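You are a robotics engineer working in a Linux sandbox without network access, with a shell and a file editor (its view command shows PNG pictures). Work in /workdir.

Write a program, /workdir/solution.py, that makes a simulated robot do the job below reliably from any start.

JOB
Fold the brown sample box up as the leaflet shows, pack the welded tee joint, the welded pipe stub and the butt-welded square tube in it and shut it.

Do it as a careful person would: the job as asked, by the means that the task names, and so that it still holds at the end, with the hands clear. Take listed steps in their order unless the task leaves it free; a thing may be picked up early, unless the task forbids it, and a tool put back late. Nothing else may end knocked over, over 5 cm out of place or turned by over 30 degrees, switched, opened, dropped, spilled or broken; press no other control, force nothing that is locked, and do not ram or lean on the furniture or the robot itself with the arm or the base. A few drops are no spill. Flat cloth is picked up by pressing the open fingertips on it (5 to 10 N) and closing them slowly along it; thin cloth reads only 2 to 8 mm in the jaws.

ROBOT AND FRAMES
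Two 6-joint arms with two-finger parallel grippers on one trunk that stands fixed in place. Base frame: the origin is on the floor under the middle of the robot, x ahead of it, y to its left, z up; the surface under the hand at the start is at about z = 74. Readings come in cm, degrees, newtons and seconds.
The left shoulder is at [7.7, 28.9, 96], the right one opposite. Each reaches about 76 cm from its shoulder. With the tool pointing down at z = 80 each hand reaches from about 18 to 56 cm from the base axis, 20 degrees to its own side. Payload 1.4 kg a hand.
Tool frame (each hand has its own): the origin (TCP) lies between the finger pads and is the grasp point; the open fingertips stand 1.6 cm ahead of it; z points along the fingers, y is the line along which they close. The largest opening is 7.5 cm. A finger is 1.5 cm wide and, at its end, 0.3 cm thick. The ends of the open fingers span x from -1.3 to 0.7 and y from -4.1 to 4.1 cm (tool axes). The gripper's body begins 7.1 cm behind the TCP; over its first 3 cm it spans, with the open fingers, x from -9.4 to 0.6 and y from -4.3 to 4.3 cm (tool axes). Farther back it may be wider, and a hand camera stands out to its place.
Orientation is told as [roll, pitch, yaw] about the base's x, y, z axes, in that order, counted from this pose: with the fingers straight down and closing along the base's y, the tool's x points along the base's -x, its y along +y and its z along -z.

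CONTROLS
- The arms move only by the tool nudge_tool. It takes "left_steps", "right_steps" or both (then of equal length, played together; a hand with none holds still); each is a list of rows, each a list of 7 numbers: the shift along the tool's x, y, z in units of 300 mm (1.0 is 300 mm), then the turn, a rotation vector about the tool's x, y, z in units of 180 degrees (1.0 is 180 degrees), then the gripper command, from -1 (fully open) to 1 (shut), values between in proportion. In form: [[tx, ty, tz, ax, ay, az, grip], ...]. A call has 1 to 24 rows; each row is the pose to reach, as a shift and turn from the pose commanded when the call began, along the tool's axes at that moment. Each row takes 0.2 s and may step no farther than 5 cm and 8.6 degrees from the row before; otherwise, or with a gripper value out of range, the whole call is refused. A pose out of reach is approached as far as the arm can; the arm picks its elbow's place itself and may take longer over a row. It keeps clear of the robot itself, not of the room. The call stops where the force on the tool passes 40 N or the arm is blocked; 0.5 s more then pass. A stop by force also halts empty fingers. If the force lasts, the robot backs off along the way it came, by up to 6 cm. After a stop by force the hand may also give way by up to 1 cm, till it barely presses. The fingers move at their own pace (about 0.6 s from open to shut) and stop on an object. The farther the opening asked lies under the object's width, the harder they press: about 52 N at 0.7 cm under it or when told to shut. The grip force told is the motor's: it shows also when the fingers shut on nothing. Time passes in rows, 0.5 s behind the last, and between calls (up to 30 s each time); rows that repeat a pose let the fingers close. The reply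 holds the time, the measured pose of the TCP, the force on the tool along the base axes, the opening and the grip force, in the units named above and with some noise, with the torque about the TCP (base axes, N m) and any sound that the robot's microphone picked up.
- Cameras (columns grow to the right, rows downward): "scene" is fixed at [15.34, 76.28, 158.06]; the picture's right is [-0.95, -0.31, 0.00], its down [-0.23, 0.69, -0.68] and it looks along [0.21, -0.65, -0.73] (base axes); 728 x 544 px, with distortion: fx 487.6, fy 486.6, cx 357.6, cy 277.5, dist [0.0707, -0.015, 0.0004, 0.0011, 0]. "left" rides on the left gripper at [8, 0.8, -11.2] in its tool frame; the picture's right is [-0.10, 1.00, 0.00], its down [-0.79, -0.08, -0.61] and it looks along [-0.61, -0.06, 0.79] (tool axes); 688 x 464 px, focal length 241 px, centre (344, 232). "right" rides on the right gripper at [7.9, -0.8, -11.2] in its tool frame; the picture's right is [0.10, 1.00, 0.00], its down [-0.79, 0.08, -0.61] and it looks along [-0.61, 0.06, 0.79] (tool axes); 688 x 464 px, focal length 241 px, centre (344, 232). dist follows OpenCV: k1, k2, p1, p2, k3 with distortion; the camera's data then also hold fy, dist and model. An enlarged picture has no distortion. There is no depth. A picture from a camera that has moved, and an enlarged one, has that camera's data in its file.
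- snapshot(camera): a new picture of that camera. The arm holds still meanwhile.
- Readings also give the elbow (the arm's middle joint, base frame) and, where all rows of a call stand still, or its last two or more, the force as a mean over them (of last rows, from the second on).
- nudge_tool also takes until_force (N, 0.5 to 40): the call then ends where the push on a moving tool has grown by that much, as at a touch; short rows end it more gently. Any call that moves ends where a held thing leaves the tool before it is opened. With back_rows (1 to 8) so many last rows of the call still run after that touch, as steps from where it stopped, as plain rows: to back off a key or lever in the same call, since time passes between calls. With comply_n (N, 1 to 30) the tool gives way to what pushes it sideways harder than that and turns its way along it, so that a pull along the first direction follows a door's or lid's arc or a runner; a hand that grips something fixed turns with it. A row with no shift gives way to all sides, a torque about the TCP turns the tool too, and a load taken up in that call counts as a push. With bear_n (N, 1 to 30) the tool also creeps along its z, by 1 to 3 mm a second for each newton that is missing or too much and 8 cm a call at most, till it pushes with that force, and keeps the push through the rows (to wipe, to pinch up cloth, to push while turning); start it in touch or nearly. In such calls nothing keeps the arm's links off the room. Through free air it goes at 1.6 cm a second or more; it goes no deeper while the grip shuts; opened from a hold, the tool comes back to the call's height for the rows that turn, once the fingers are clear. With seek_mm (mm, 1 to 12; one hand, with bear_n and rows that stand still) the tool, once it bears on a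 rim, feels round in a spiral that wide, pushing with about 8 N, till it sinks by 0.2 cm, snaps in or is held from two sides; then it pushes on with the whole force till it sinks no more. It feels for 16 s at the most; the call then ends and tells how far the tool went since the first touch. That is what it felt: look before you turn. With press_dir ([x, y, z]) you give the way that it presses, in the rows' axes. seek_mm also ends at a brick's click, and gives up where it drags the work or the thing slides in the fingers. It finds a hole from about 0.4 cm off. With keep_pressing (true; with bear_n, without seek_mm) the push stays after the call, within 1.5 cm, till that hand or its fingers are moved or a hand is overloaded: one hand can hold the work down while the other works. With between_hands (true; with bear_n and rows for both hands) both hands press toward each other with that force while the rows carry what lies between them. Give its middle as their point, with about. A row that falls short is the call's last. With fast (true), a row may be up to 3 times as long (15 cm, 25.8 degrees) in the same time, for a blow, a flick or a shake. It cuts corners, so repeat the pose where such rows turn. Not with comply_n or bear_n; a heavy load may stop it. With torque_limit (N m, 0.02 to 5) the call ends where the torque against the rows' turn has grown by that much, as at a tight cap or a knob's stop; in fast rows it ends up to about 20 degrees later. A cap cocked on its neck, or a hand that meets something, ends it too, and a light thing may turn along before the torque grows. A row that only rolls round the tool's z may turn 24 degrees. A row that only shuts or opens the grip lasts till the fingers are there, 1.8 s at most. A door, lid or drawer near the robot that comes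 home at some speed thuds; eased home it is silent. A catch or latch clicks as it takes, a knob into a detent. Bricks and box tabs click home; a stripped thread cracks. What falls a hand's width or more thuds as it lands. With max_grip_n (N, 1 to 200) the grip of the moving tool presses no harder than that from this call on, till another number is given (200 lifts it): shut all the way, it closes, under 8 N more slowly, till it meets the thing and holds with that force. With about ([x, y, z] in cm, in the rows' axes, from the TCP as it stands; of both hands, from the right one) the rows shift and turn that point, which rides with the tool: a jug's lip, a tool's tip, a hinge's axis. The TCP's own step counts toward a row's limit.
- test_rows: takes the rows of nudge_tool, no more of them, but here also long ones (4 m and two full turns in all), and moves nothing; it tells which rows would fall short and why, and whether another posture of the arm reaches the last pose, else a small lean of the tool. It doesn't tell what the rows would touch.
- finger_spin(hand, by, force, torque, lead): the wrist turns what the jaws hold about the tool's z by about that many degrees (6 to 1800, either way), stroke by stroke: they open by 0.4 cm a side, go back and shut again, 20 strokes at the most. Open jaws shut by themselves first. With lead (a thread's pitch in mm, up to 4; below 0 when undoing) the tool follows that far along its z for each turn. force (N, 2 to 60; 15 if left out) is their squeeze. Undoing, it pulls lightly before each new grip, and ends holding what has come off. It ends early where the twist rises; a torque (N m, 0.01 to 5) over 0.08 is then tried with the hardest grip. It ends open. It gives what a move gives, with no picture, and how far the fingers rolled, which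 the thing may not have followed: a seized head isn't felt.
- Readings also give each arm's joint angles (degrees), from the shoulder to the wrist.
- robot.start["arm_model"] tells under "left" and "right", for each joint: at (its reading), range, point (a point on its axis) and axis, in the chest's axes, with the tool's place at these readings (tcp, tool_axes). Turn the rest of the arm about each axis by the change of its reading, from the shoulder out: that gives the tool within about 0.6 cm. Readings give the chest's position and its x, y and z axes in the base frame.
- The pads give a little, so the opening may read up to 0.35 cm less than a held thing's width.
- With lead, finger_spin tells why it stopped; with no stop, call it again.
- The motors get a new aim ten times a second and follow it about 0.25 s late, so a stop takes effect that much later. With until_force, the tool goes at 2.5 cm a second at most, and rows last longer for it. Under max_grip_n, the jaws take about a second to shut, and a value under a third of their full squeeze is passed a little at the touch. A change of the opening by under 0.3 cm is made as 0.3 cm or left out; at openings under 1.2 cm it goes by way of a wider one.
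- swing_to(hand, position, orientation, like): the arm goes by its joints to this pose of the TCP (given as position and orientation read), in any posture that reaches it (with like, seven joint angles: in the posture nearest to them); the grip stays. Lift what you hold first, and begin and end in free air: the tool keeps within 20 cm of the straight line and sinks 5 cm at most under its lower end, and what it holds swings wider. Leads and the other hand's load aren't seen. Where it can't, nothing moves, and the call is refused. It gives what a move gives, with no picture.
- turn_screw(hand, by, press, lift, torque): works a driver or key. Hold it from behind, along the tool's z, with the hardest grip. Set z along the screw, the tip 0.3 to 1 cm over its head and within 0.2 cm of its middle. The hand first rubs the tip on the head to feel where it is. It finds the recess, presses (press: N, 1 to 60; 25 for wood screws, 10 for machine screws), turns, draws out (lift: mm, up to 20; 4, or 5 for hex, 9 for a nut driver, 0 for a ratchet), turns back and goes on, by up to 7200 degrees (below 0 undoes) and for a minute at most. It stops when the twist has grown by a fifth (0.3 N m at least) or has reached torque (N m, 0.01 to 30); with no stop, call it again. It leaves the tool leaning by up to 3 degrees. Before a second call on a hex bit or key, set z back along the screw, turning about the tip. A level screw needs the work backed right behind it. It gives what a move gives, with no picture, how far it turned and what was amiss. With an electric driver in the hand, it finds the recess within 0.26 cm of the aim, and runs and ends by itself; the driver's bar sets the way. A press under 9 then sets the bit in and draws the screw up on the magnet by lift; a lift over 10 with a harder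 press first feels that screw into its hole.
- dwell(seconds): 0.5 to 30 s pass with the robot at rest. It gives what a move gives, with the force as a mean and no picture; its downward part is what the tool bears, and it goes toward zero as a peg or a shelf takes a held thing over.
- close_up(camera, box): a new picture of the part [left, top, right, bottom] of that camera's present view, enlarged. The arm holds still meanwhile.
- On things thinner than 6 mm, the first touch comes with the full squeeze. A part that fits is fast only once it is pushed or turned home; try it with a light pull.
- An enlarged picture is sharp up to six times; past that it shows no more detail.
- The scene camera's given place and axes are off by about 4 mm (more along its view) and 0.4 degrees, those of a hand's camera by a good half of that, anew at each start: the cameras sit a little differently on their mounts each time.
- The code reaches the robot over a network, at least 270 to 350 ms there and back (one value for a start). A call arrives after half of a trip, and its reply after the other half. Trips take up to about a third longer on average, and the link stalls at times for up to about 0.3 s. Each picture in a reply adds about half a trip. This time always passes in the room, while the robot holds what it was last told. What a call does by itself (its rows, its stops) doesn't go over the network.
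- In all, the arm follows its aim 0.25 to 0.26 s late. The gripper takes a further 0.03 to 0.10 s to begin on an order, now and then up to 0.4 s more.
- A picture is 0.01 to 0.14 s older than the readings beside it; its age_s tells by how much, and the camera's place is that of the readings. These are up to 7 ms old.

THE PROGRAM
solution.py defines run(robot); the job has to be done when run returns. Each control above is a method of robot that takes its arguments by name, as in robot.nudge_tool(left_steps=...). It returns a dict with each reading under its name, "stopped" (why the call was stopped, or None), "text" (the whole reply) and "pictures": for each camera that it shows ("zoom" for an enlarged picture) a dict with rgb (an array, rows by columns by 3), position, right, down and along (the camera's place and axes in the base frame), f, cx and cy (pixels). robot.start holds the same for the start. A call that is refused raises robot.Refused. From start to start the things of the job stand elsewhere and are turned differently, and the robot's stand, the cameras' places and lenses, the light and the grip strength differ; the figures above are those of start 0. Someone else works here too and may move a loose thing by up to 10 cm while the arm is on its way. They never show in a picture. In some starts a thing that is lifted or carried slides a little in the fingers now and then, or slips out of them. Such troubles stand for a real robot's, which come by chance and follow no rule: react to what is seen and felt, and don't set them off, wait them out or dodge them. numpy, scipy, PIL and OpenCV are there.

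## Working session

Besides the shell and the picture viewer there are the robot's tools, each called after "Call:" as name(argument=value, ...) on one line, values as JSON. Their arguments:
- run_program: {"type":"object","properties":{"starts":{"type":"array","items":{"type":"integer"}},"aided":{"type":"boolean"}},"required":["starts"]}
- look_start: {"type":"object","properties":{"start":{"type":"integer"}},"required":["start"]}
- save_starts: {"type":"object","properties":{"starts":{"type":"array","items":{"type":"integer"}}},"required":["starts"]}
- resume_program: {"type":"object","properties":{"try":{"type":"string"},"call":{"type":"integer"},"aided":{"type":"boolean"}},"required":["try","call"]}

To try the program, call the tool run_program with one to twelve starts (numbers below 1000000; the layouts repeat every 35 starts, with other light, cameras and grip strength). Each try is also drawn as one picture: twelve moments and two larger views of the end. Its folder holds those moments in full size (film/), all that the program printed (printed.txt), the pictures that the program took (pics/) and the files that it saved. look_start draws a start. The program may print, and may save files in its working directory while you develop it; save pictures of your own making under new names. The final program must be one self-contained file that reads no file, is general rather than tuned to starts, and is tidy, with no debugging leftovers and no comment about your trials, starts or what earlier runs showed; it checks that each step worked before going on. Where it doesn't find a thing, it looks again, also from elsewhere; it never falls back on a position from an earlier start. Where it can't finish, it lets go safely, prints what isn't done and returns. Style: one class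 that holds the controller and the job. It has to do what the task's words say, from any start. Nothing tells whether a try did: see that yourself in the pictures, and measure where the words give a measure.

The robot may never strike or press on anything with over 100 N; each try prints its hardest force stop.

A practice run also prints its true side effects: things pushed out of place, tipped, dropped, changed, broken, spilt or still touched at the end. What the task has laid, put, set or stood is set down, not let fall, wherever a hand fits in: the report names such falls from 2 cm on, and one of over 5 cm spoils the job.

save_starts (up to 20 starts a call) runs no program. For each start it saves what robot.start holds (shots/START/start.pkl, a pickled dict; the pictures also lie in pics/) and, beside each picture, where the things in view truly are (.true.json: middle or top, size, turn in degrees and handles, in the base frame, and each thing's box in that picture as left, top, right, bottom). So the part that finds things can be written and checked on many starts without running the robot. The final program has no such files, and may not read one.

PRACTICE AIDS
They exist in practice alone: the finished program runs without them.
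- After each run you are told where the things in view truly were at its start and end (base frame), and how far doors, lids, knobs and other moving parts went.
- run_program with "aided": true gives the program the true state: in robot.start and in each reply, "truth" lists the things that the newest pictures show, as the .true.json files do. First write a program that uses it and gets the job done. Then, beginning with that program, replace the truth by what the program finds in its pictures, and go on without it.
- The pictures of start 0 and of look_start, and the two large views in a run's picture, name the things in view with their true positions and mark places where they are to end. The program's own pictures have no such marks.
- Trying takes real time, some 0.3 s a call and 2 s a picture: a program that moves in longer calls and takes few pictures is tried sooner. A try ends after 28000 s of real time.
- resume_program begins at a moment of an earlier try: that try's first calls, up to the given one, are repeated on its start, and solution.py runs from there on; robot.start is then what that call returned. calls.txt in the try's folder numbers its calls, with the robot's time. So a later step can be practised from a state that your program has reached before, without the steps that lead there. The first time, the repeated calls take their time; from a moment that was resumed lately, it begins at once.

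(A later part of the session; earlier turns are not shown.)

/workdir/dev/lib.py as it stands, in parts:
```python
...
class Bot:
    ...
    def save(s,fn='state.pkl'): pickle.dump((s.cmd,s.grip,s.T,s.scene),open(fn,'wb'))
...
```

```bash
cd /workdir; sed -n 1610,1760p solution.py; echo ......; sed -n 1930,2040p solution.py; ls -t runs | head -8; ls -t dev | head -40
```

```text
        self.look(hand)

    # ------------------------------------------------------------------ the back wall and the lid

    def lid_opening(self):
        return 180 - self.angle('back wall') - self.angle('lid')

    def lift_lid(self):
        """Break the back wall's crease: lift the lid by a wing, while the other hand holds the base."""
        def states(wing, walls):
            return [self.bent({'back wall': wall, 'lid': 0, wing: 94}) for wall in walls]

        def ways():
            for (wing, su), (camera, lean), top in product((('left lid wing', -1), ('right lid wing', 1)),
                                                           ((1, 20), (1, 38), (-1, -20)), (66, 55)):
                grip = self.grip(wing, (su * 12.3, 21), (su, 0), -su * camera, lean)
                poses = [self.gripped(grip, state) for state in states(wing, (0, top / 2, top))]
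                poses += [(p - 6 * R[:, 2], R) for p, R in poses[:2]]
                yield SimpleNamespace(hand=OTHER[self.front_hand()], wing=wing, grip=grip, top=top, poses=poses,
                                      stages=[poses], cost=(66 - top) / 10)

        way, aid = self.choose(ways, lambda: self.ways_to_hold(self.front_hand(), 3, (15, 28)))
        hand = way.hand
        self.hold_down(aid.hand, aid.spot, aid.R, 18)
        self.pinch(hand, way.grip, {way.wing: 94})
        self.carry(hand, way.grip, states(way.wing, steps(self.angle('back wall'), way.top, 5)), 0)
        self.call('dwell', seconds=8)
        self.carry(hand, way.grip, states(way.wing, steps(way.top, 24, 5)), 0)
        self.let_go(hand, 5, 6)
        self.lift_off(aid.hand, 7)
        self.moved(.5, {'back wall': (20, 10), 'lid': (0, 6), way.wing: (93, 6)})
        self.look(hand)

    def raise_back(self):
        """Push the lid upright from behind, while the other hand holds the base."""
        wall, lid = self.angle('back wall'), self.angle('lid')
        if wall < 10:
            return self.lift_lid()
        back = [(89, lid, 3, 0, 90, OPEN, 0, 0), (55, lid, 3, .5, 90, OPEN, 0, 0),
                (42, lid, -1, 1.5, 88, OPEN, 0, 0), (42, lid, -6.5, 1.5, 84, OPEN, 0, 0)]
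        way, aid = self.choose(lambda: self.ways_astride_lid(self.push_corners(), back),
                               lambda: self.ways_to_hold(self.front_hand(), 1, (15, 28)))
        self.hold_down(aid.hand, aid.spot, aid.R, 16)
        self.push_lid(way.hand, way.place)
        self.call('dwell', seconds=8)
        self.follow_lid(way.hand, way.place, back)
        self.lift_off(aid.hand, 7)
        self.moved(.5, {'back wall': (44, 12), 'lid': (lid, 8)})
        self.look(way.hand)

    def ways_astride_lid(self, helped, alone):
        """Places for the hand on the lid's end; the other hand helps on the first part of its way."""
        for place in product((-3, 0, 3), (-1, 1), (0, 22)):
            helped_poses, lone_poses = (self.poses(self.lid_path(place, leg)) for leg in (helped, alone))
            yield SimpleNamespace(hand=OTHER[self.front_hand()], place=place, cost=abs(place[0]) / 6 + place[2] / 20,
                                  poses=helped_poses + lone_poses, stages=[helped_poses[::-3]], width=OPEN)

    def lid_path(self, place, corners):
        """Rows (place, tool axes, point of the tool, opening, push) for a hand astride the lid's end.

        A corner of the way holds the angles of wall and lid, the outer fingertip's distance from the lid's
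        end and from its face, the tool's angle, the opening, and the push on the lid and towards its hinge.
        """
        crease, path = self.flap('back wall', *place[:2]), []
        for wall, lid, below, away, tool, width, push, draw in through(*corners, size=5):
            end = crease.hinge + 5.31 * crease.way(wall) + 16.32 * crease.way(wall + lid)
            down, normal = (crease.way(max(wall + lid, tool) + turn) for turn in (180, -90))
            path.append((end + below * down + (CARD / 2 + away) * normal, crease.axes(tool, place[2]),
                         crease.pad(width), width, draw * down - push * normal))
        return path

    def push_corners(self):
        """The way that gets a finger behind the lid's end and stands the lid up."""
        wall, lid = self.angle('back wall'), self.angle('lid')
        tool, push = np.interp(wall + lid, [15, 40], [72, 90]), np.interp(wall + lid, [20, 45], [3.5, 0])
        away = np.interp(wall + lid, [100, 140], [1.5, 6])
        return [(wall, lid, away / .6 - 6.5, away, tool, OPEN, 0, 0), (wall, lid, 2.5, 1.5, tool, OPEN, 0, 0),
                (wall, lid, 2.5, 0, tool, OPEN, push, 0),
                (np.clip(110 - lid, min(wall, 89), 89), max(lid, 0), 2.7, 0, 90, OPEN, 1.5, 0)]

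    def pinch_corners(self):
        """The way that pinches the flap; a lid that has been bent before does not need its wall upright."""
        bent = np.clip(self.angle('lid') - PINCH[0][1], 0, 30)
        return [(wall - bent, lid + bent, *rest) for wall, lid, *rest in PINCH]

    def follow_lid(self, hand, place, corners):
        for a, b in zip(corners, corners[1:]):
            self.move({hand: self.commands(hand, self.lid_path(place, [a, b]))}, step=1.5, max_grip_n=12)

    def push_lid(self, hand, place):
        """Look from above the lid's end, and push the lid upright. Returns the last corner of that way."""
        self.approach(hand, self.commands(hand, self.lid_path(place, self.push_corners()))[0][:2], OPEN)
        corners = self.push_corners()
        self.follow_lid(hand, place, corners)
        return corners[-1]

    def ways_to_block(self):
        """Open fingers that stand on the bench before the box, so that it cannot slide."""
        base = self.frames()[0][0]
        R = tool_axes(base @ vec(0, tan(33), -1), -base @ Y)
        for u in (-2, 0, 2):
            poses = [(self.on('base', u, v, height), R) for v, height in ((-10.7, 0), (-10.7, 8), (-20, 4))]
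            yield SimpleNamespace(hand=self.front_hand(), spot=(u, -10.7, -CARD / 2), R=R, poses=poses,
                                  stages=[poses[:1]], cost=abs(u) / 4, width=OPEN)

    def tuck_flap(self):
        """Pinch the flap towards the lid and lower both, so that it enters the box. Returns hand and place."""
        def ways():
            return self.ways_astride_lid(self.push_corners() + self.pinch_corners()[:2], LOWER + PRESS)

        way, aid = self.choose(ways, self.ways_to_block) if self.lid_opening() > 60 else (self.choose(ways), None)
        hand, place = way.hand, way.place
        if aid:
            self.hold_down(aid.hand, aid.spot, aid.R, 10, OPEN)
        corner = self.push_lid(hand, place)
        pinch = self.pinch_corners()
        self.follow_lid(hand, place, [corner, pinch[0]])
        self.moved(.7, {'back wall': (pinch[0][0], 6), 'lid': (pinch[0][1], 8), **self.pair('back ear', (91, 2))})
        self.look(hand)
        self.follow_lid(hand, place, pinch)
        if aid:
            self.move({aid.hand: [self.shifted(aid.hand, .5 * Z), self.aim(aid.hand, *aid.poses[2], PAD)]}, step=2)
            self.park(aid.hand)
        self.follow_lid(hand, place, [pinch[-1], *LOWER])
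        tip = self.point(hand, self.flap('back wall', *place[:2]).pad(-self.width(hand)))
        if self.in_box_axes(tip[:2])[1] < -7.9 or tip[2] > TABLE + 7.3:
            self.moved(1, {'back wall': (60, 15), 'lid': (45, 15), 'lid flap': (70, 15)})
            raise Trouble('the flap does not go in')
        self.follow_lid(hand, place, [LOWER[-1], PRESS[0]])
        return hand, place

    def shut_lid(self):
        """Swing the lid over, tuck its flap in, and hold it down until its creases have set."""
        if self.lid_opening() > 15:
            hand, place = self.tuck_flap()
        else:
            way = self.choose(lambda: self.ways_astride_lid(self.push_corners(), PRESS))
            hand, place = way.hand, way.place
            self.follow_lid(hand, place, [self.push_lid(hand, place), PRESS[0]])
        self.follow_lid(hand, place, PRESS)
        self.call('dwell', seconds=25)
        self.lift_off(hand, 8)
        self.call('dwell', seconds=10)
        self.moved(1, {'back wall': (88, 15), 'lid': (90, 20), 'lid flap': (88, 1), **self.pair('lid wing', (92, 2))})
        self.look(hand)

    # ------------------------------------------------------------------ the samples

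    def in_box_axes(self, centre):
        return rot(Z, -self.state[BOX[2]])[:2, :2] @ (centre - self.state[BOX[:2]])

......

    # ------------------------------------------------------------------ the job

    def get_bearings(self):
        """Find the flat box, the bench and what stands on it."""
        views = [self.view(name, self.robot.start['pictures'][name]) for name in ('scene', *HANDS)]
        for view in views[1:]:
            self.find_fingertips(view)
        found = self.find_blank(views)
        for hand in HANDS:
            self.park(hand)
        views = [self.snapshot(name) for name in ('scene', *HANDS)]
        if not (found or self.find_blank(views)):
            raise Trouble('the flat box is not seen')
        self.map_bench(views)

    def withdraw(self):
        """Set down what is carried, open both hands and take them clear."""
        (carrier, kind), self.load = self.load or (None, None), None
        if carrier and self.width(carrier) > .2:
            p, R = self.tool(carrier)
            self.move({carrier: [self.aim(carrier, vec(*p[:2], TABLE + .5), R, PAD)]}, step=.7, until_force=15)
        for hand in HANDS:
            if self.point(hand)[2] < TABLE + 24 and not self.parked(hand):
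                self.set_jaws(hand, min(OPEN, self.width(hand) + 2), max_grip_n=200)
                self.lift_off(hand, max(3, TABLE + 8 - self.point(hand)[2]))
        if carrier:
            self.set_jaws(carrier, OPEN)
            self.see_samples(self.snapshot(carrier), kind)
        for hand in HANDS * 2:
            try:
                self.park(hand)
            except Trouble:
                self.move({hand: [(self.command[hand][0] + vec(0, 5 * SIGN[hand], 3), self.command[hand][1])]})

    def achieve(self, task, left_to_do, action, creases=(), needed=True):
        """Work at a task until nothing of it is left; after a mishap, withdraw and look afresh.

        `left_to_do` is told how many degrees short a fold may be: that grows with the attempts,
        of which one that ends in a mishap counts half.
        """
        self.task, fewest, attempts = task, np.inf, 0
        while attempts < (ATTEMPTS if needed else 4):
            try:
                if self.confused:
                    self.withdraw()
                    self.moved(2)
                    self.look(self.front_hand())
                    self.confused = False
                names = left_to_do(3 * max(0, attempts - 1))
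                if not names:
                    return
                if len(names) < fewest:
                    fewest, attempts = len(names), 0
                action(names)
                attempts += 1
            except (Trouble, self.robot.Refused) as trouble:
                print(f'{task}: {trouble}')
                self.moved(0, {name: (self.angle(name), 30) for name in creases})
                self.confused = True
                attempts += .5
        if needed:
            raise Trouble('no attempt worked')

    def short_of(self, least):
        """The test for creases that have to stand at these angles at least."""
        return lambda slack: [name for name, angle in least.items() if self.angle(name) < angle - slack]

    def fold(self, task, least, action, needed=True):
        self.achieve(task, self.short_of(least), action, least, needed)

    @staticmethod
    def pair(name, value):
        return {f'{side} {name}': value for side in HANDS}

    def steps_of_job(self):
        yield lambda: self.achieve('move the samples aside', lambda _: self.samples_in_the_way(),
                                   self.move_aside, needed=False)
        yield lambda: self.fold('fold the sides up', self.pair('side', 77),
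                                lambda names: self.fold_flap(names, 82, (120, 143, 147), 30))
        yield lambda: self.fold('fold in the front ears', self.pair('front ear', 79),
                                lambda names: self.fold_ear(names, 152, 12))
        yield lambda: self.fold('fold in the back ears', self.pair('back ear', 83),
                                lambda names: self.fold_ear(names, 157, 25))
        yield lambda: self.fold('roll the front wall', {'front wall': 86, 'wall top': 80, 'inner wall': 80},
                                lambda _: self.fold_front())
        yield lambda: self.fold('fold up the lid wings', self.pair('lid wing', 87),
                                lambda names: self.fold_flap(names, 90, (120,), 20))
        yield lambda: self.fold('fold up the lid flap', {'lid flap': 60},
                                lambda names: self.fold_flap(names, 0, (122, 130), 10))
        yield lambda: self.fold('raise the back wall', {'back wall': 33, 'lid': -20},
                                lambda _: self.raise_back(), needed=False)
        yield lambda: self.achieve('pack the samples', lambda _: self.loose_samples(), self.pack)
        yield lambda: self.achieve('shut the lid', lambda slack: ['lid'] * bool(self.lid_opening() > 7 + slack / 3),
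                                   lambda _: self.shut_lid(), ('back wall', 'lid'))

    def run(self):
        try:
            self.get_bearings()
            for step in self.steps_of_job():
                step()
        except (Trouble, self.robot.Refused) as trouble:
            print(f'Not done, from this step on: {self.task} ({trouble})')
        try:
            self.withdraw()
        except (Trouble, self.robot.Refused) as trouble:
            print(f'The hands could not be parked: {trouble}')


def run(robot):
    BoxPacker(robot).run()
112_start138
112_start139
112_start131
112_start159
110_start125
110_start127
110_start130
110_start124
job.py
harness.py
start_replay.py
sheet.py
sample_regress.py
hover_replay.py
debug_build.py
__pycache__
endlook.py
whole.py
strip.py
parts_dbg2.py
parts_all.py
parts_dbg.py
build.py
timing.py
balls.py
dryall.py
parts_test.py
mont.py
replay.py
ov.py
dry.py
see.py
prim.py
lib.py
top.py
gview.py
kin.py
cam.py
poses.pkl
geom.py
```

```bash
cd /workdir; for d in runs/112_* runs/110_*; do echo "$d calls $(wc -l < $d/calls.txt) first $(find $d -type f -printf '%TT\n' | sort | head -1 | cut -c1-8) last $(find $d -type f -printf '%TT\n' | sort | tail -1 | cut -c1-8) pics $(ls $d/pics/*.png | wc -l)"; done; ls -la --time-style=full-iso solution.py; nproc; uptime
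```

```text
runs/112_start131 calls 668 first 00:00:00 last 06:34:20 pics 178
runs/112_start138 calls 645 first 00:00:00 last 06:23:42 pics 163
runs/112_start139 calls 628 first 00:00:00 last 06:35:29 pics 163
runs/112_start159 calls 471 first 00:00:00 last 06:03:46 pics 117
runs/110_start124 calls 555 first 00:00:00 last 05:51:12 pics 168
runs/110_start125 calls 853 first 00:00:00 last 05:54:42 pics 270
runs/110_start127 calls 615 first 00:00:00 last 05:23:26 pics 157
runs/110_start130 calls 564 first 00:00:00 last 05:37:50 pics 144
-rw-r--r-- 1 agent agent 111235 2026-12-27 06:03:04.863396043 +0000 solution.py
2
 06:42:32 up 22:53,  0 users,  load average: 0.17, 0.18, 0.19
```

```bash
cd /workdir; for d in runs/112_* runs/110_*; do echo $d; ls -la --time-style=full-iso $d | awk '{print $6,$7,$9}' | cut -c1-19,30- | tail -n +2| tr '\n' ';'; echo; tail -1 $d/calls.txt | cut -c1-120; done
```

```text
runs/112_start131
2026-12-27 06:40:29 .;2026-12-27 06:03:46 ..;1970-01-01 00:00:00 calls.txt;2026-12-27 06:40:29 film;1970-01-01 00:00:00 film.png;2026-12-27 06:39:26 pics;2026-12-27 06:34:20 printed.txt;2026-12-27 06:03:46 solution.py;
668 1674.2 s nudge_tool
runs/112_start138
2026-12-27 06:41:08 .;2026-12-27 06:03:46 ..;1970-01-01 00:00:00 calls.txt;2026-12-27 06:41:08 film;1970-01-01 00:00:00 film.png;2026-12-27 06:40:10 pics;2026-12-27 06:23:42 printed.txt;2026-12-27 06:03:44 solution.py;
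645 1650.6 s nudge_tool
runs/112_start139
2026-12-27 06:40:56 .;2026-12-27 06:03:46 ..;1970-01-01 00:00:00 calls.txt;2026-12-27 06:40:56 film;1970-01-01 00:00:00 film.png;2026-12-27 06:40:01 pics;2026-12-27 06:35:29 printed.txt;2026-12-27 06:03:42 solution.py;
628 1675.3 s nudge_tool
runs/112_start159
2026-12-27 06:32:23 .;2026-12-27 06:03:46 ..;1970-01-01 00:00:00 calls.txt;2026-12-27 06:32:23 film;1970-01-01 00:00:00 film.png;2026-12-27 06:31:28 pics;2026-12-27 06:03:46 printed.txt;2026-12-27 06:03:45 solution.py;
471 1237.3 s nudge_tool
runs/110_start124
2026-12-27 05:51:54 .;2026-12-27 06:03:46 ..;1970-01-01 00:00:00 calls.txt;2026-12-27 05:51:53 film;1970-01-01 00:00:00 film.png;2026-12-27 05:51:12 pics;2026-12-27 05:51:12 printed.txt;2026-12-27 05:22:31 solution.py;
555 1405.0 s nudge_tool
runs/110_start125
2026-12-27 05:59:07 .;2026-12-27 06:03:46 ..;1970-01-01 00:00:00 calls.txt;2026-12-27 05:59:06 film;1970-01-01 00:00:00 film.png;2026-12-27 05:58:07 pics;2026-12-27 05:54:42 printed.txt;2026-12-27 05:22:32 solution.py;
853 1893.8 s nudge_tool
runs/110_start127
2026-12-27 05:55:40 .;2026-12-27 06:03:46 ..;1970-01-01 00:00:00 calls.txt;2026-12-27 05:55:40 film;1970-01-01 00:00:00 film.png;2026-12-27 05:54:47 pics;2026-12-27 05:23:26 printed.txt;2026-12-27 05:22:30 solution.py;
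615 1633.0 s nudge_tool
runs/110_start130
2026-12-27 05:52:19 .;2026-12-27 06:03:46 ..;1970-01-01 00:00:00 calls.txt;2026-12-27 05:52:19 film;1970-01-01 00:00:00 film.png;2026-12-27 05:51:27 pics;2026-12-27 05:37:50 printed.txt;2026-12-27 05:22:29 solution.py;
564 1410.5 s nudge_tool
```

```bash
cd /workdir; cat dev/endlook.py; echo -----; cat dev/hover_replay.py | head -60; echo -----; cat dev/strip.py | head -40; echo ----; cat runs/112_start139/printed.txt; ls runs/112_start139/pics/*.png | xargs -n1 basename | tr '\n' ' '; sed -n 174,203p solution.py; sed -n 519,537p solution.py; sed -n 626,655p solution.py; ls src
```

```text
import sys,glob,re; sys.path.insert(0,'/workdir/dev')
from harness import *
for run,n in [(a.split(':')[0],int(a.split(':')[1])) for a in sys.argv[1:]]:
    V,d=pickle.load(open(f'/workdir/runs/{run}/view_{n:03d}.pkl','rb')); b=Dev.__new__(Dev); b.__dict__.update(d); b.edges=b.edge_samples()
    BoxPacker.moved(b,.5,{'back wall': (88, 15), 'lid': (90, 20), 'lid flap': (88, 1), **b.pair('lid wing', (88, 1)),**b.pair('back ear', (91, 2))})
    V=[b.view(v['name'],v) for v in V]; t=time.process_time(); m=BoxPacker.track(b,V); t=time.process_time()-t; e,a=b.errors()
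    print(run,n,list(map(int,m)),f'{t:.1f}s',np.round(e,1),'est',round(b.angle('back wall')),round(b.angle('lid')),'true',b.T['back wall']['now'],b.T['lid']['now'])
-----
import sys,glob; sys.path.insert(0,'/workdir/dev')
from harness import *
from PIL import Image
def load(run,view,pic):
    V,d=pickle.load(open(f'/workdir/runs/{run}/view_{view:03d}.pkl','rb')); b=Dev.__new__(Dev); b.__dict__.update(d); b.edges=b.edge_samples()
    j=json.load(open(f'/workdir/runs/{run}/pics/{pic}.json')); j['rgb']=np.array(Image.open(f'/workdir/runs/{run}/pics/{pic}.png').convert('RGB'))
    h=pic.split('_')[1]; off,M=b.mount[h]; R=b.camera_axes(j)@M.T; u,_,v=np.linalg.svd(R); R=u@v; p=np.array(j['position'])-R@off
    old=b.reading
    b.reading=lambda hand:(p,R) if hand==h else old(hand)
    return b,b.view(h,j)
if __name__=='__main__':
    ims=[]
    for pic in sys.argv[3:]:
        b,v=load(sys.argv[1],int(sys.argv[2]),pic)
        print(pic,b.bench_edge,[{k:(np.round(f.centre,1).tolist(),round(float(f.match),2)) for k,f in fits.items()} for fits in b.find_samples(v)])
        cam=b.camera(v); tone,light=cam['tone'],cam['light']; bench=np.float32(tone<-.85)
        level=gaussian_filter(light*bench,25)/(gaussian_filter(bench,25)+1e-6); on_card=b.outline(cam,b.frames())>0
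        steel=np.where(on_card,-tone/.4,(tone+.9+.45*np.clip(light-level,-.7,.3))/.35); steel=np.clip(steel,0,1)*(tone<-.15)*cam['clear']
        ims.append(np.hstack([v['rgb'][...,::-1],np.uint8(np.dstack([steel]*3)*255)]))
    cv2.imwrite('/tmp/a.png',np.vstack(ims))
-----
"""src/*.py -> final.py (no notes, marks, tags)"""
import glob,re,ast,sys
s=''.join(open(f).read() for f in sorted(glob.glob('/workdir/src/*.py')))
def end_of(s,i,stops):
    d=0
    while True:
        c=s[i]
        if c in '\'"': i=s.index(c,i+1)
        elif d==0 and c in stops: return i
        elif c in '([{': d+=1
        elif c in ')]}': d-=1
        i+=1
while m:=re.search(r'self\.(note|mark)\(',s):
    s=s[:m.start()]+'@@'+s[end_of(s,m.end(),')')+1:]
s=re.sub(r'self\.tips = \w+','@@',s)
s=s.replace('; @@','')
s=re.sub(r'^ *@@\n','',s,flags=re.M)
while m:=re.search(r',\s*tag=',s):
    s=s[:m.start()]+s[end_of(s,m.end(),',)'):]
s=re.sub(r'\n\n\n+(    [^ ])',r'\n\n\1',s).rstrip()+'\n\n\ndef run(robot):\n    BoxPacker(robot).run()\n'
assert '@@' not in s and ';' not in re.sub(r'""".*?"""|#[^\n]*','',s,flags=re.S)
tree=ast.parse(s)
# unused names
names=[n.id for n in ast.walk(tree) if isinstance(n,ast.Name) and isinstance(n.ctx,ast.Load)]+[n.attr for n in ast.walk(tree) if isinstance(n,ast.Attribute) and isinstance(n.ctx,ast.Load)]
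for n in ast.walk(tree):
    if isinstance(n,ast.FunctionDef):
        if n.name not in names and n.name not in('run','__init__'): print('unused def',n.name)
        loads={x.id for x in ast.walk(n) if isinstance(x,ast.Name) and isinstance(x.ctx,ast.Load)}
        for x in ast.walk(n):
            if isinstance(x,ast.Name) and isinstance(x.ctx,ast.Store) and x.id not in loads and x.id!='_': print('unused var',n.name,x.id)
            if isinstance(x,ast.arg) and x.arg not in loads and x.arg not in('self','_'): print('unused arg',n.name,x.arg)
for n in tree.body:
    if isinstance(n,ast.Assign):
        for x in ast.walk(n.targets[0]):
            if isinstance(x,ast.Name) and x.id not in names: print('unused const',x.id)
    if isinstance(n,(ast.Import,ast.ImportFrom)):
        for a in n.names:
            if (a.asname or a.name) not in names: print('unused import',a.name)
for n in ast.walk(tree):
    if isinstance(n,ast.Attribute) and isinstance(n.ctx,ast.Store) and n.attr not in names: print('unused attr',n.attr)
----
raise the back wall: the right lid wing was missed
raise the back wall: the right lid wing was missed
raise the back wall: the right lid wing was missed
raise the back wall: the right lid wing was missed
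raise the back wall: the right lid wing was missed
raise the back wall: the right lid wing was missed
raise the back wall: the right lid wing was missed
raise the back wall: the right lid wing was missed
000_left.png 000_right.png 000_scene.png 006_scene.png 007_left.png 008_right.png 009_zoom.png 013_zoom.png 014_left.png 025_zoom.png 026_left.png 042_zoom.png 043_left.png 046_zoom.png 047_left.png 057_zoom.png 058_left.png 072_zoom.png 073_left.png 085_zoom.png 086_left.png 096_zoom.png 097_left.png 102_zoom.png 103_right.png 114_zoom.png 115_right.png 120_zoom.png 121_left.png 129_zoom.png 130_left.png 134_zoom.png 135_right.png 146_zoom.png 147_right.png 152_zoom.png 153_left.png 163_zoom.png 164_left.png 166_zoom.png 167_left.png 175_zoom.png 176_left.png 179_zoom.png 180_left.png 191_zoom.png 192_left.png 194_zoom.png 195_left.png 203_zoom.png 204_left.png 206_zoom.png 207_left.png 215_zoom.png 216_left.png 225_zoom.png 226_left.png 231_zoom.png 233_left.png 238_zoom.png 239_right.png 248_zoom.png 249_right.png 282_zoom.png 283_right.png 288_zoom.png 289_left.png 297_zoom.png 298_left.png 306_zoom.png 307_left.png 316_zoom.png 317_left.png 328_zoom.png 329_left.png 338_zoom.png 339_left.png 345_zoom.png 346_left.png 353_zoom.png 354_left.png 357_zoom.png 358_left.png 367_zoom.png 368_left.png 379_zoom.png 380_left.png 389_zoom.png 390_left.png 392_zoom.png 393_left.png 401_zoom.png 402_left.png 414_zoom.png 415_left.png 418_zoom.png 419_right.png 425_zoom.png 426_left.png 437_zoom.png 438_right.png 440_zoom.png 441_right.png 447_zoom.png 448_left.png 459_zoom.png 460_right.png 462_zoom.png 463_right.png 469_zoom.png 470_left.png 481_zoom.png 482_right.png 484_zoom.png 485_right.png 491_zoom.png 492_left.png 503_zoom.png 504_right.png 506_zoom.png 507_right.png 513_zoom.png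 514_left.png 524_zoom.png 525_right.png 528_zoom.png 529_right.png 535_zoom.png 536_left.png 546_zoom.png 547_right.png 549_zoom.png 550_right.png 557_zoom.png 558_left.png 568_zoom.png 569_right.png 571_zoom.png 572_right.png 578_zoom.png 579_left.png 590_zoom.png 591_right.png 593_right.png 599_zoom.png 600_right.png 607_right.png 609_right.png 615_zoom.png 616_right.png 624_right.png 627_right.png 634_zoom.png 635_right.png 642_right.png 645_zoom.png 646_right.png 651_zoom.png 652_left.png 659_zoom.png 660_left.png 678_zoom.png 679_left.png     """The controller and the job."""

    def __init__(self, robot):
        self.robot = robot
        self.reply = start = robot.start
        self.command = {h: self.reading(h) for h in HANDS}
        self.jaws = {h: OPEN for h in HANDS}
        self.scene = {**start['pictures']['scene'], 'name': 'scene'}
        self.mount = {}
        for h in HANDS:
            p, R = self.command[h]
            picture = start['pictures'][h]
            self.mount[h] = (R.T @ (picture['position'] - p), R.T @ self.camera_axes(picture))
        self.state = np.zeros(STATES)
        spread = np.full(STATES, .2)
        for h in HANDS:
            spread[ARM[h]] = [.7, .7, .7, 4, 2.5, 2.5, 1.8, .8, .8, .2, .2, .2, .25, .25, .25]
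        spread[SCENE] = [.4, .4, .4, .35, .35, .35]
        self.covariance = np.diag(spread ** 2)
        self.bench_edge, self.bench_end, self.room = 15, -55, np.full(PLAN_SIZE, 50.)
        self.parts, self.packed, self.load, self.packing = {}, {}, None, False
        self.task, self.confused, self.clicks = 'find the box', False, 0
        self.tried, self.jams = Counter(), Counter()
        self.blind = dict.fromkeys(SAMPLES, Z)          # side from which the hand's camera failed to see each
        self.borders = [self.border(name) for name in NAMES]
        self.edges = self.edge_samples()
        self.carried_by = np.array([[self.hangs_on(a, b) for b in CREASE] for a in NAMES])

    # ------------------------------------------------------------------ kinematics

        return self.placed(self.frames(), self.edges[::3], 200 * Z)[0]

    def angle(self, name):
        return self.state[CREASE[name]]

    def expect(self, index, spread, value=None):
        """Forget what was known of some states, after the hands have moved them."""
        index = np.atleast_1d(index)
        self.covariance[index, :] = self.covariance[:, index] = 0
        self.covariance[index, index] = np.square(spread)
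        if value is not None:
            self.state[index] = value

    def moved(self, by, creases=None):
        """The box may have slid so far, and these creases stand at about (angle, spread)."""
        self.covariance[BOX, BOX] += np.square([by, by, 3 * by])
        for name, (angle, spread) in (creases or {}).items():
            self.expect(CREASE[name], spread, angle)

    def view(self, name, picture):
        """A picture with 'light' (log of red) and 'tone' (0 on card, -1 on the blue bench)."""
        view = {**picture, 'name': name, 'position': np.array(picture['position'])}
        view['clear'] = self.clear_of_arms(self.camera(view))
        rgb = cv2.GaussianBlur(picture['rgb'].astype(np.float32), (0, 0), .7) + 4
        warmth = cv2.GaussianBlur(np.log(rgb[..., 0] / rgb[..., 2]), (0, 0), .8)
        pixels = np.stack(np.meshgrid(np.arange(2., rgb.shape[1], 4),
                                      np.arange(2., rgb.shape[0], 4)), -1)
        spots = self.ground(self.camera(view), pixels)
        bench = ((abs(spots[..., 0] - 45) < 30) & (abs(spots[..., 1] - 15) < 55)
                 & (rgb[2::4, 2::4].mean(2) > 55) & (view['clear'][2::4, 2::4] > 0))
        counts = np.histogram(warmth[2::4, 2::4][bench], 200, (-.7, 1.3))[0]
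        counts = gaussian_filter(counts.astype(float), 3) + 1
        pairs = counts[94:164] * gaussian_filter(counts, 4)[30:100]
        card = .245 + np.argmax(pairs) / 100
        return {**view, 'light': np.log(rgb[..., 0]), 'tone': (warmth - card) / .64}

    def snapshot(self, name):
        return self.view(name, self.call('snapshot', camera=name)['pictures'][name])

    def close_up(self, points, margin=15):
        """The scene camera's enlarged picture of what lies round these points."""
        pixels = self.project(self.camera(self.scene), points)
        size = self.scene['rgb'].shape[1::-1]
        box = np.clip([pixels.min(0) - margin, pixels.max(0) + margin], 0, size)
        reply = self.call('close_up', camera='scene', box=box.astype(int).ravel().tolist())
        return self.view('scene', reply['pictures']['zoom'])

    # ------------------------------------------------------------------ fitting the model

a_head.py
b_arm.py
c_see.py
d_find.py
d_room.py
e_fold.py
f_plan.py
g_steps.py
h_lid.py
i_pack.py
j_job.py
```

Call:
save_starts(starts=[139])

```text
shots/139: start.pkl, pics/000_scene.true.json, pics/000_right.true.json, pics/000_left.true.json
```

```bash
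cd /workdir; grep -H "" runs/1{08,10,12}_*/printed.txt | cut -c1-140 | sort | uniq -c; sed -n 814,848p solution.py; sed -n 1286,1328p solution.py; sed -n 554,573p solution.py; cat runs/112_start139/pics/425_zoom.json; cat dev/dry.py | head -50; grep -n "ATTEMPTS" solution.py | head -2
python3 - <<'E'
from PIL import Image
P='/workdir/runs/112_start139/pics/'
names=['328_zoom','338_zoom','345_zoom','353_zoom','357_zoom','367_zoom','414_zoom','418_zoom','425_zoom']
im=Image.new('RGB',(1500,1110))
for i,n in enumerate(names):
    a=Image.open(P+n+'.png').convert('RGB'); a.thumbnail((500,370)); im.paste(a,(i%3*500,i//3*370))
im.save('/tmp/m.png')
E
```

```text
      1 runs/108_start114/printed.txt:Not done, from this step on: pack the samples (no attempt worked)
      1 runs/108_start114/printed.txt:fold up the lid wings: the right lid wing was missed
      6 runs/108_start114/printed.txt:move the samples aside: the tee joint is not seen
      2 runs/108_start114/printed.txt:move the samples aside: the tee joint is out of reach
     17 runs/108_start114/printed.txt:pack the samples: the tee joint is not seen
      7 runs/108_start114/printed.txt:pack the samples: the tee joint is out of reach
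      1 runs/108_start116/printed.txt:Not done, from this step on: pack the samples (no attempt worked)
      7 runs/108_start116/printed.txt:pack the samples: the pipe stub is not seen
      1 runs/108_start116/printed.txt:pack the samples: the pipe stub is not where it was
      1 runs/108_start119/printed.txt:fold the sides up: the left side was missed
      1 runs/108_start119/printed.txt:pack the samples: the square tube was missed
      1 runs/110_start124/printed.txt:Not done, from this step on: pack the samples (no attempt worked)
     14 runs/110_start124/printed.txt:pack the samples: the tee joint is not where it was
      4 runs/110_start125/printed.txt:move the samples aside: the pipe stub is not seen
      2 runs/110_start125/printed.txt:move the samples aside: the square tube is not seen
      1 runs/110_start125/printed.txt:pack the samples: the pipe stub slipped from the fingers
      1 runs/110_start125/printed.txt:pack the samples: the square tube is not seen
      1 runs/110_start127/printed.txt:move the samples aside: the square tube is not where it was
      1 runs/110_start130/printed.txt:fold up the lid wings: the left lid wing was missed
      1 runs/112_start131/printed.txt:fold the sides up: the left side was missed
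      8 runs/112_start131/printed.txt:move the samples aside: the square tube is out of reach
      1 runs/112_start131/printed.txt:pack the samples: the right arm was stopped on its way
      1 runs/112_start131/printed.txt:pack the samples: the square tube was missed
      1 runs/112_start138/printed.txt:fold up the lid wings: the right lid wing was missed
      1 runs/112_start138/printed.txt:move the samples aside: the pipe stub slipped from the fingers
      8 runs/112_start139/printed.txt:raise the back wall: the right lid wing was missed
    def top_view(self, cam, image, z=TABLE):
        """The image laid on the bench, one pixel to a cm, with PLAN_CORNER at index (0, 0)."""
        x, y = np.meshgrid(*map(np.arange, PLAN_SIZE), indexing='ij')
        points = np.stack([x, y, 0 * x], -1) + vec(*PLAN_CORNER, z)
        local = (points - cam['eye']) @ cam['axes']
        pixels = self.project(cam, points)
        seen = ((local[..., 2] > .5 * np.linalg.norm(local, axis=-1)) & (pixels > 0).all(-1)
                & (pixels < image.shape[::-1]).all(-1))
        return seen * self.sample(image, np.nan_to_num(pixels))

    def silhouette(self, cam, yaw):
        """The bench that the box would hide from a camera, as a plan centred on the box."""
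        state, eye, shape = self.state.copy(), cam['eye'], np.zeros((81, 81), np.uint8)
        state[BOX[2]] = yaw
        for (corners, _, _), R, t in zip(self.borders, *self.frames(state)):
            ring = corners @ R[:, :2].T + t
            ring = eye + (ring - eye) * (eye[2] - TABLE) / np.maximum(eye[2] - ring[:, 2:], 4)
            cv2.fillPoly(shape, [np.int32(16 * (ring[:, 1::-1] - state[BOX][1::-1] + 40))], 1, shift=4)
        return np.float32(1.5 * shape - .5 * cv2.dilate(shape, np.ones((7, 7))))

    def search(self, views, turn):
        """Try the box's shape at every place on the bench, turned by up to `turn` either way."""
        cams, votes = [self.camera(view) for view in views], []
        for cam in cams:
            card = (abs(cam['tone']) < .15) & (cam['light'] > 4.4)
            plan = self.top_view(cam, (card - 2. * (cam['tone'] < -.8)) * cam['clear'])
            votes.append(cv2.copyMakeBorder(np.float32(plan), *[40] * 4, cv2.BORDER_CONSTANT))
        best = (-np.inf,)
        for yaw in self.state[BOX[2]] + np.arange(-turn, turn, 3):
            scores = sum(cv2.matchTemplate(plan, self.silhouette(cam, yaw), cv2.TM_CCORR)
                         for cam, plan in zip(cams, votes))
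            _, score, _, (j, i) = cv2.minMaxLoc(scores)
            best = max(best, (score, i + PLAN_CORNER[0], j + PLAN_CORNER[1], yaw))
        self.expect(BOX, [1.5, 1.5, 4], best[1:])

    def best(self, places, costs, role, helper=None):
        """The best (score, place, way, way of the other hand); the two arms have to keep apart."""
        ways, aids = list(role()), list(helper()) if helper else []
        scores = np.array([self.rate(way, places) for way in ways])
        aid_scores = np.array([self.rate(aid, places) for aid in aids] or [np.full(len(places), 9)])
        bounds = np.minimum(scores, aid_scores.max(0)) - costs
        order = np.dstack(np.unravel_index(np.argsort(-bounds, axis=None), bounds.shape))[0]
        i, k = order[0]
        best = (bounds[i, k] - 100 * bool(aids), places[k], ways[i],
                aids[aid_scores[:, k].argmax()] if aids else None)
        for i, k in order[:120 if aids else 0]:
            if bounds[i, k] <= best[0] or scores[i, k] < 0:
                break
            working = self.bodies(ways[i], places[k])
            for j in np.argsort(-aid_scores[:, k]):
                score = min(scores[i, k], aid_scores[j, k])
                if score - costs[k] <= best[0] or score < 0:
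                    break
                gap = min(map(self.gap, working, self.bodies(aids[j], places[k])))
                score = min(score, 2.5 * gap) - costs[k]
                if score > best[0]:
                    best = (score, places[k], ways[i], aids[j])
        return best

    def choose(self, role, helper=None):
        """The best of the ways that `role` and `helper` list; the box is slid to where they go well."""
        for _ in range(3):
            here = self.state[BOX]
            places = np.vstack([here, self.free_places()])
            effort = np.linalg.norm((places - here) * [1, 1, .3], axis=1)
            costs = 3 * (effort > 0) + .15 * effort + 8 * np.maximum(.6 - self.footing(places), 0)
            score, place, *_ = self.best(places, costs, role, helper)
            if np.array_equal(place, here):
                break
            self.slide_box(place)
        score, _, way, aid = self.best(self.state[BOX][None], [0], role, helper)
        if score + self.cost(way) < -1:
            raise Trouble('the box cannot be brought within reach')
        self.tried.update([way.key] if hasattr(way, 'key') else [])
        for hand in HANDS if helper else [OTHER[way.hand]]:
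            self.park(hand)
        return (way, aid) if helper else way

    def camera(self, view, state=None):
        """The view with its camera's true place; 'twists' tells how each state moves that."""
        state = self.state if state is None else state
        name, twists = view['name'], np.zeros((STATES, 6))
        if name == 'scene':
            eye = view['position'] + state[SCENE[:3]]
            axes = rot(state[SCENE[3:]]) @ self.camera_axes(view)
            twists[SCENE] = self.free_twists(np.eye(3), eye)
        else:
            offset, mount = self.mount[name]
            R = Rotation.from_matrix(self.camera_axes(view) @ mount.T).as_matrix()
            p, R, joints, places = self.truly(name, view['position'] - R @ offset, R, state)
            errors = state[ARM[name]]
            eye, axes = p + R @ (offset + errors[9:12]), R @ rot(errors[12:]) @ mount
            twists[ARM[name]] = np.vstack([self.twist(joints, places), np.eye(3, 6),
                                           self.free_twists(R.T, eye)])
            view = {**view, 'tool': (p, R)}
        return {**view, 'eye': eye, 'axes': axes, 'twists': twists}

    @staticmethod
{"position": [6.93, 81.25, 139.58], "right": [-0.8903, -0.4553, 0.0], "down": [-0.2894, 0.5659, -0.772], "along": [0.3515, -0.6873, -0.6356], "f": 1298.5, "cx": 385.7, "cy": 173.4, "age_s": 0.086}import os,sys,runpy; os.environ['DRY']='1'; sys.path.insert(0,'/workdir/dev')
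import harness
os.makedirs('/tmp/dry',exist_ok=True); os.chdir('/tmp/dry')
runpy.run_path('/workdir/solution.py')['run'](harness.Mock(int(sys.argv[1])))
23:ATTEMPTS = 7                              # at one task, without getting on
1972:        while attempts < (ATTEMPTS if needed else 4):
```

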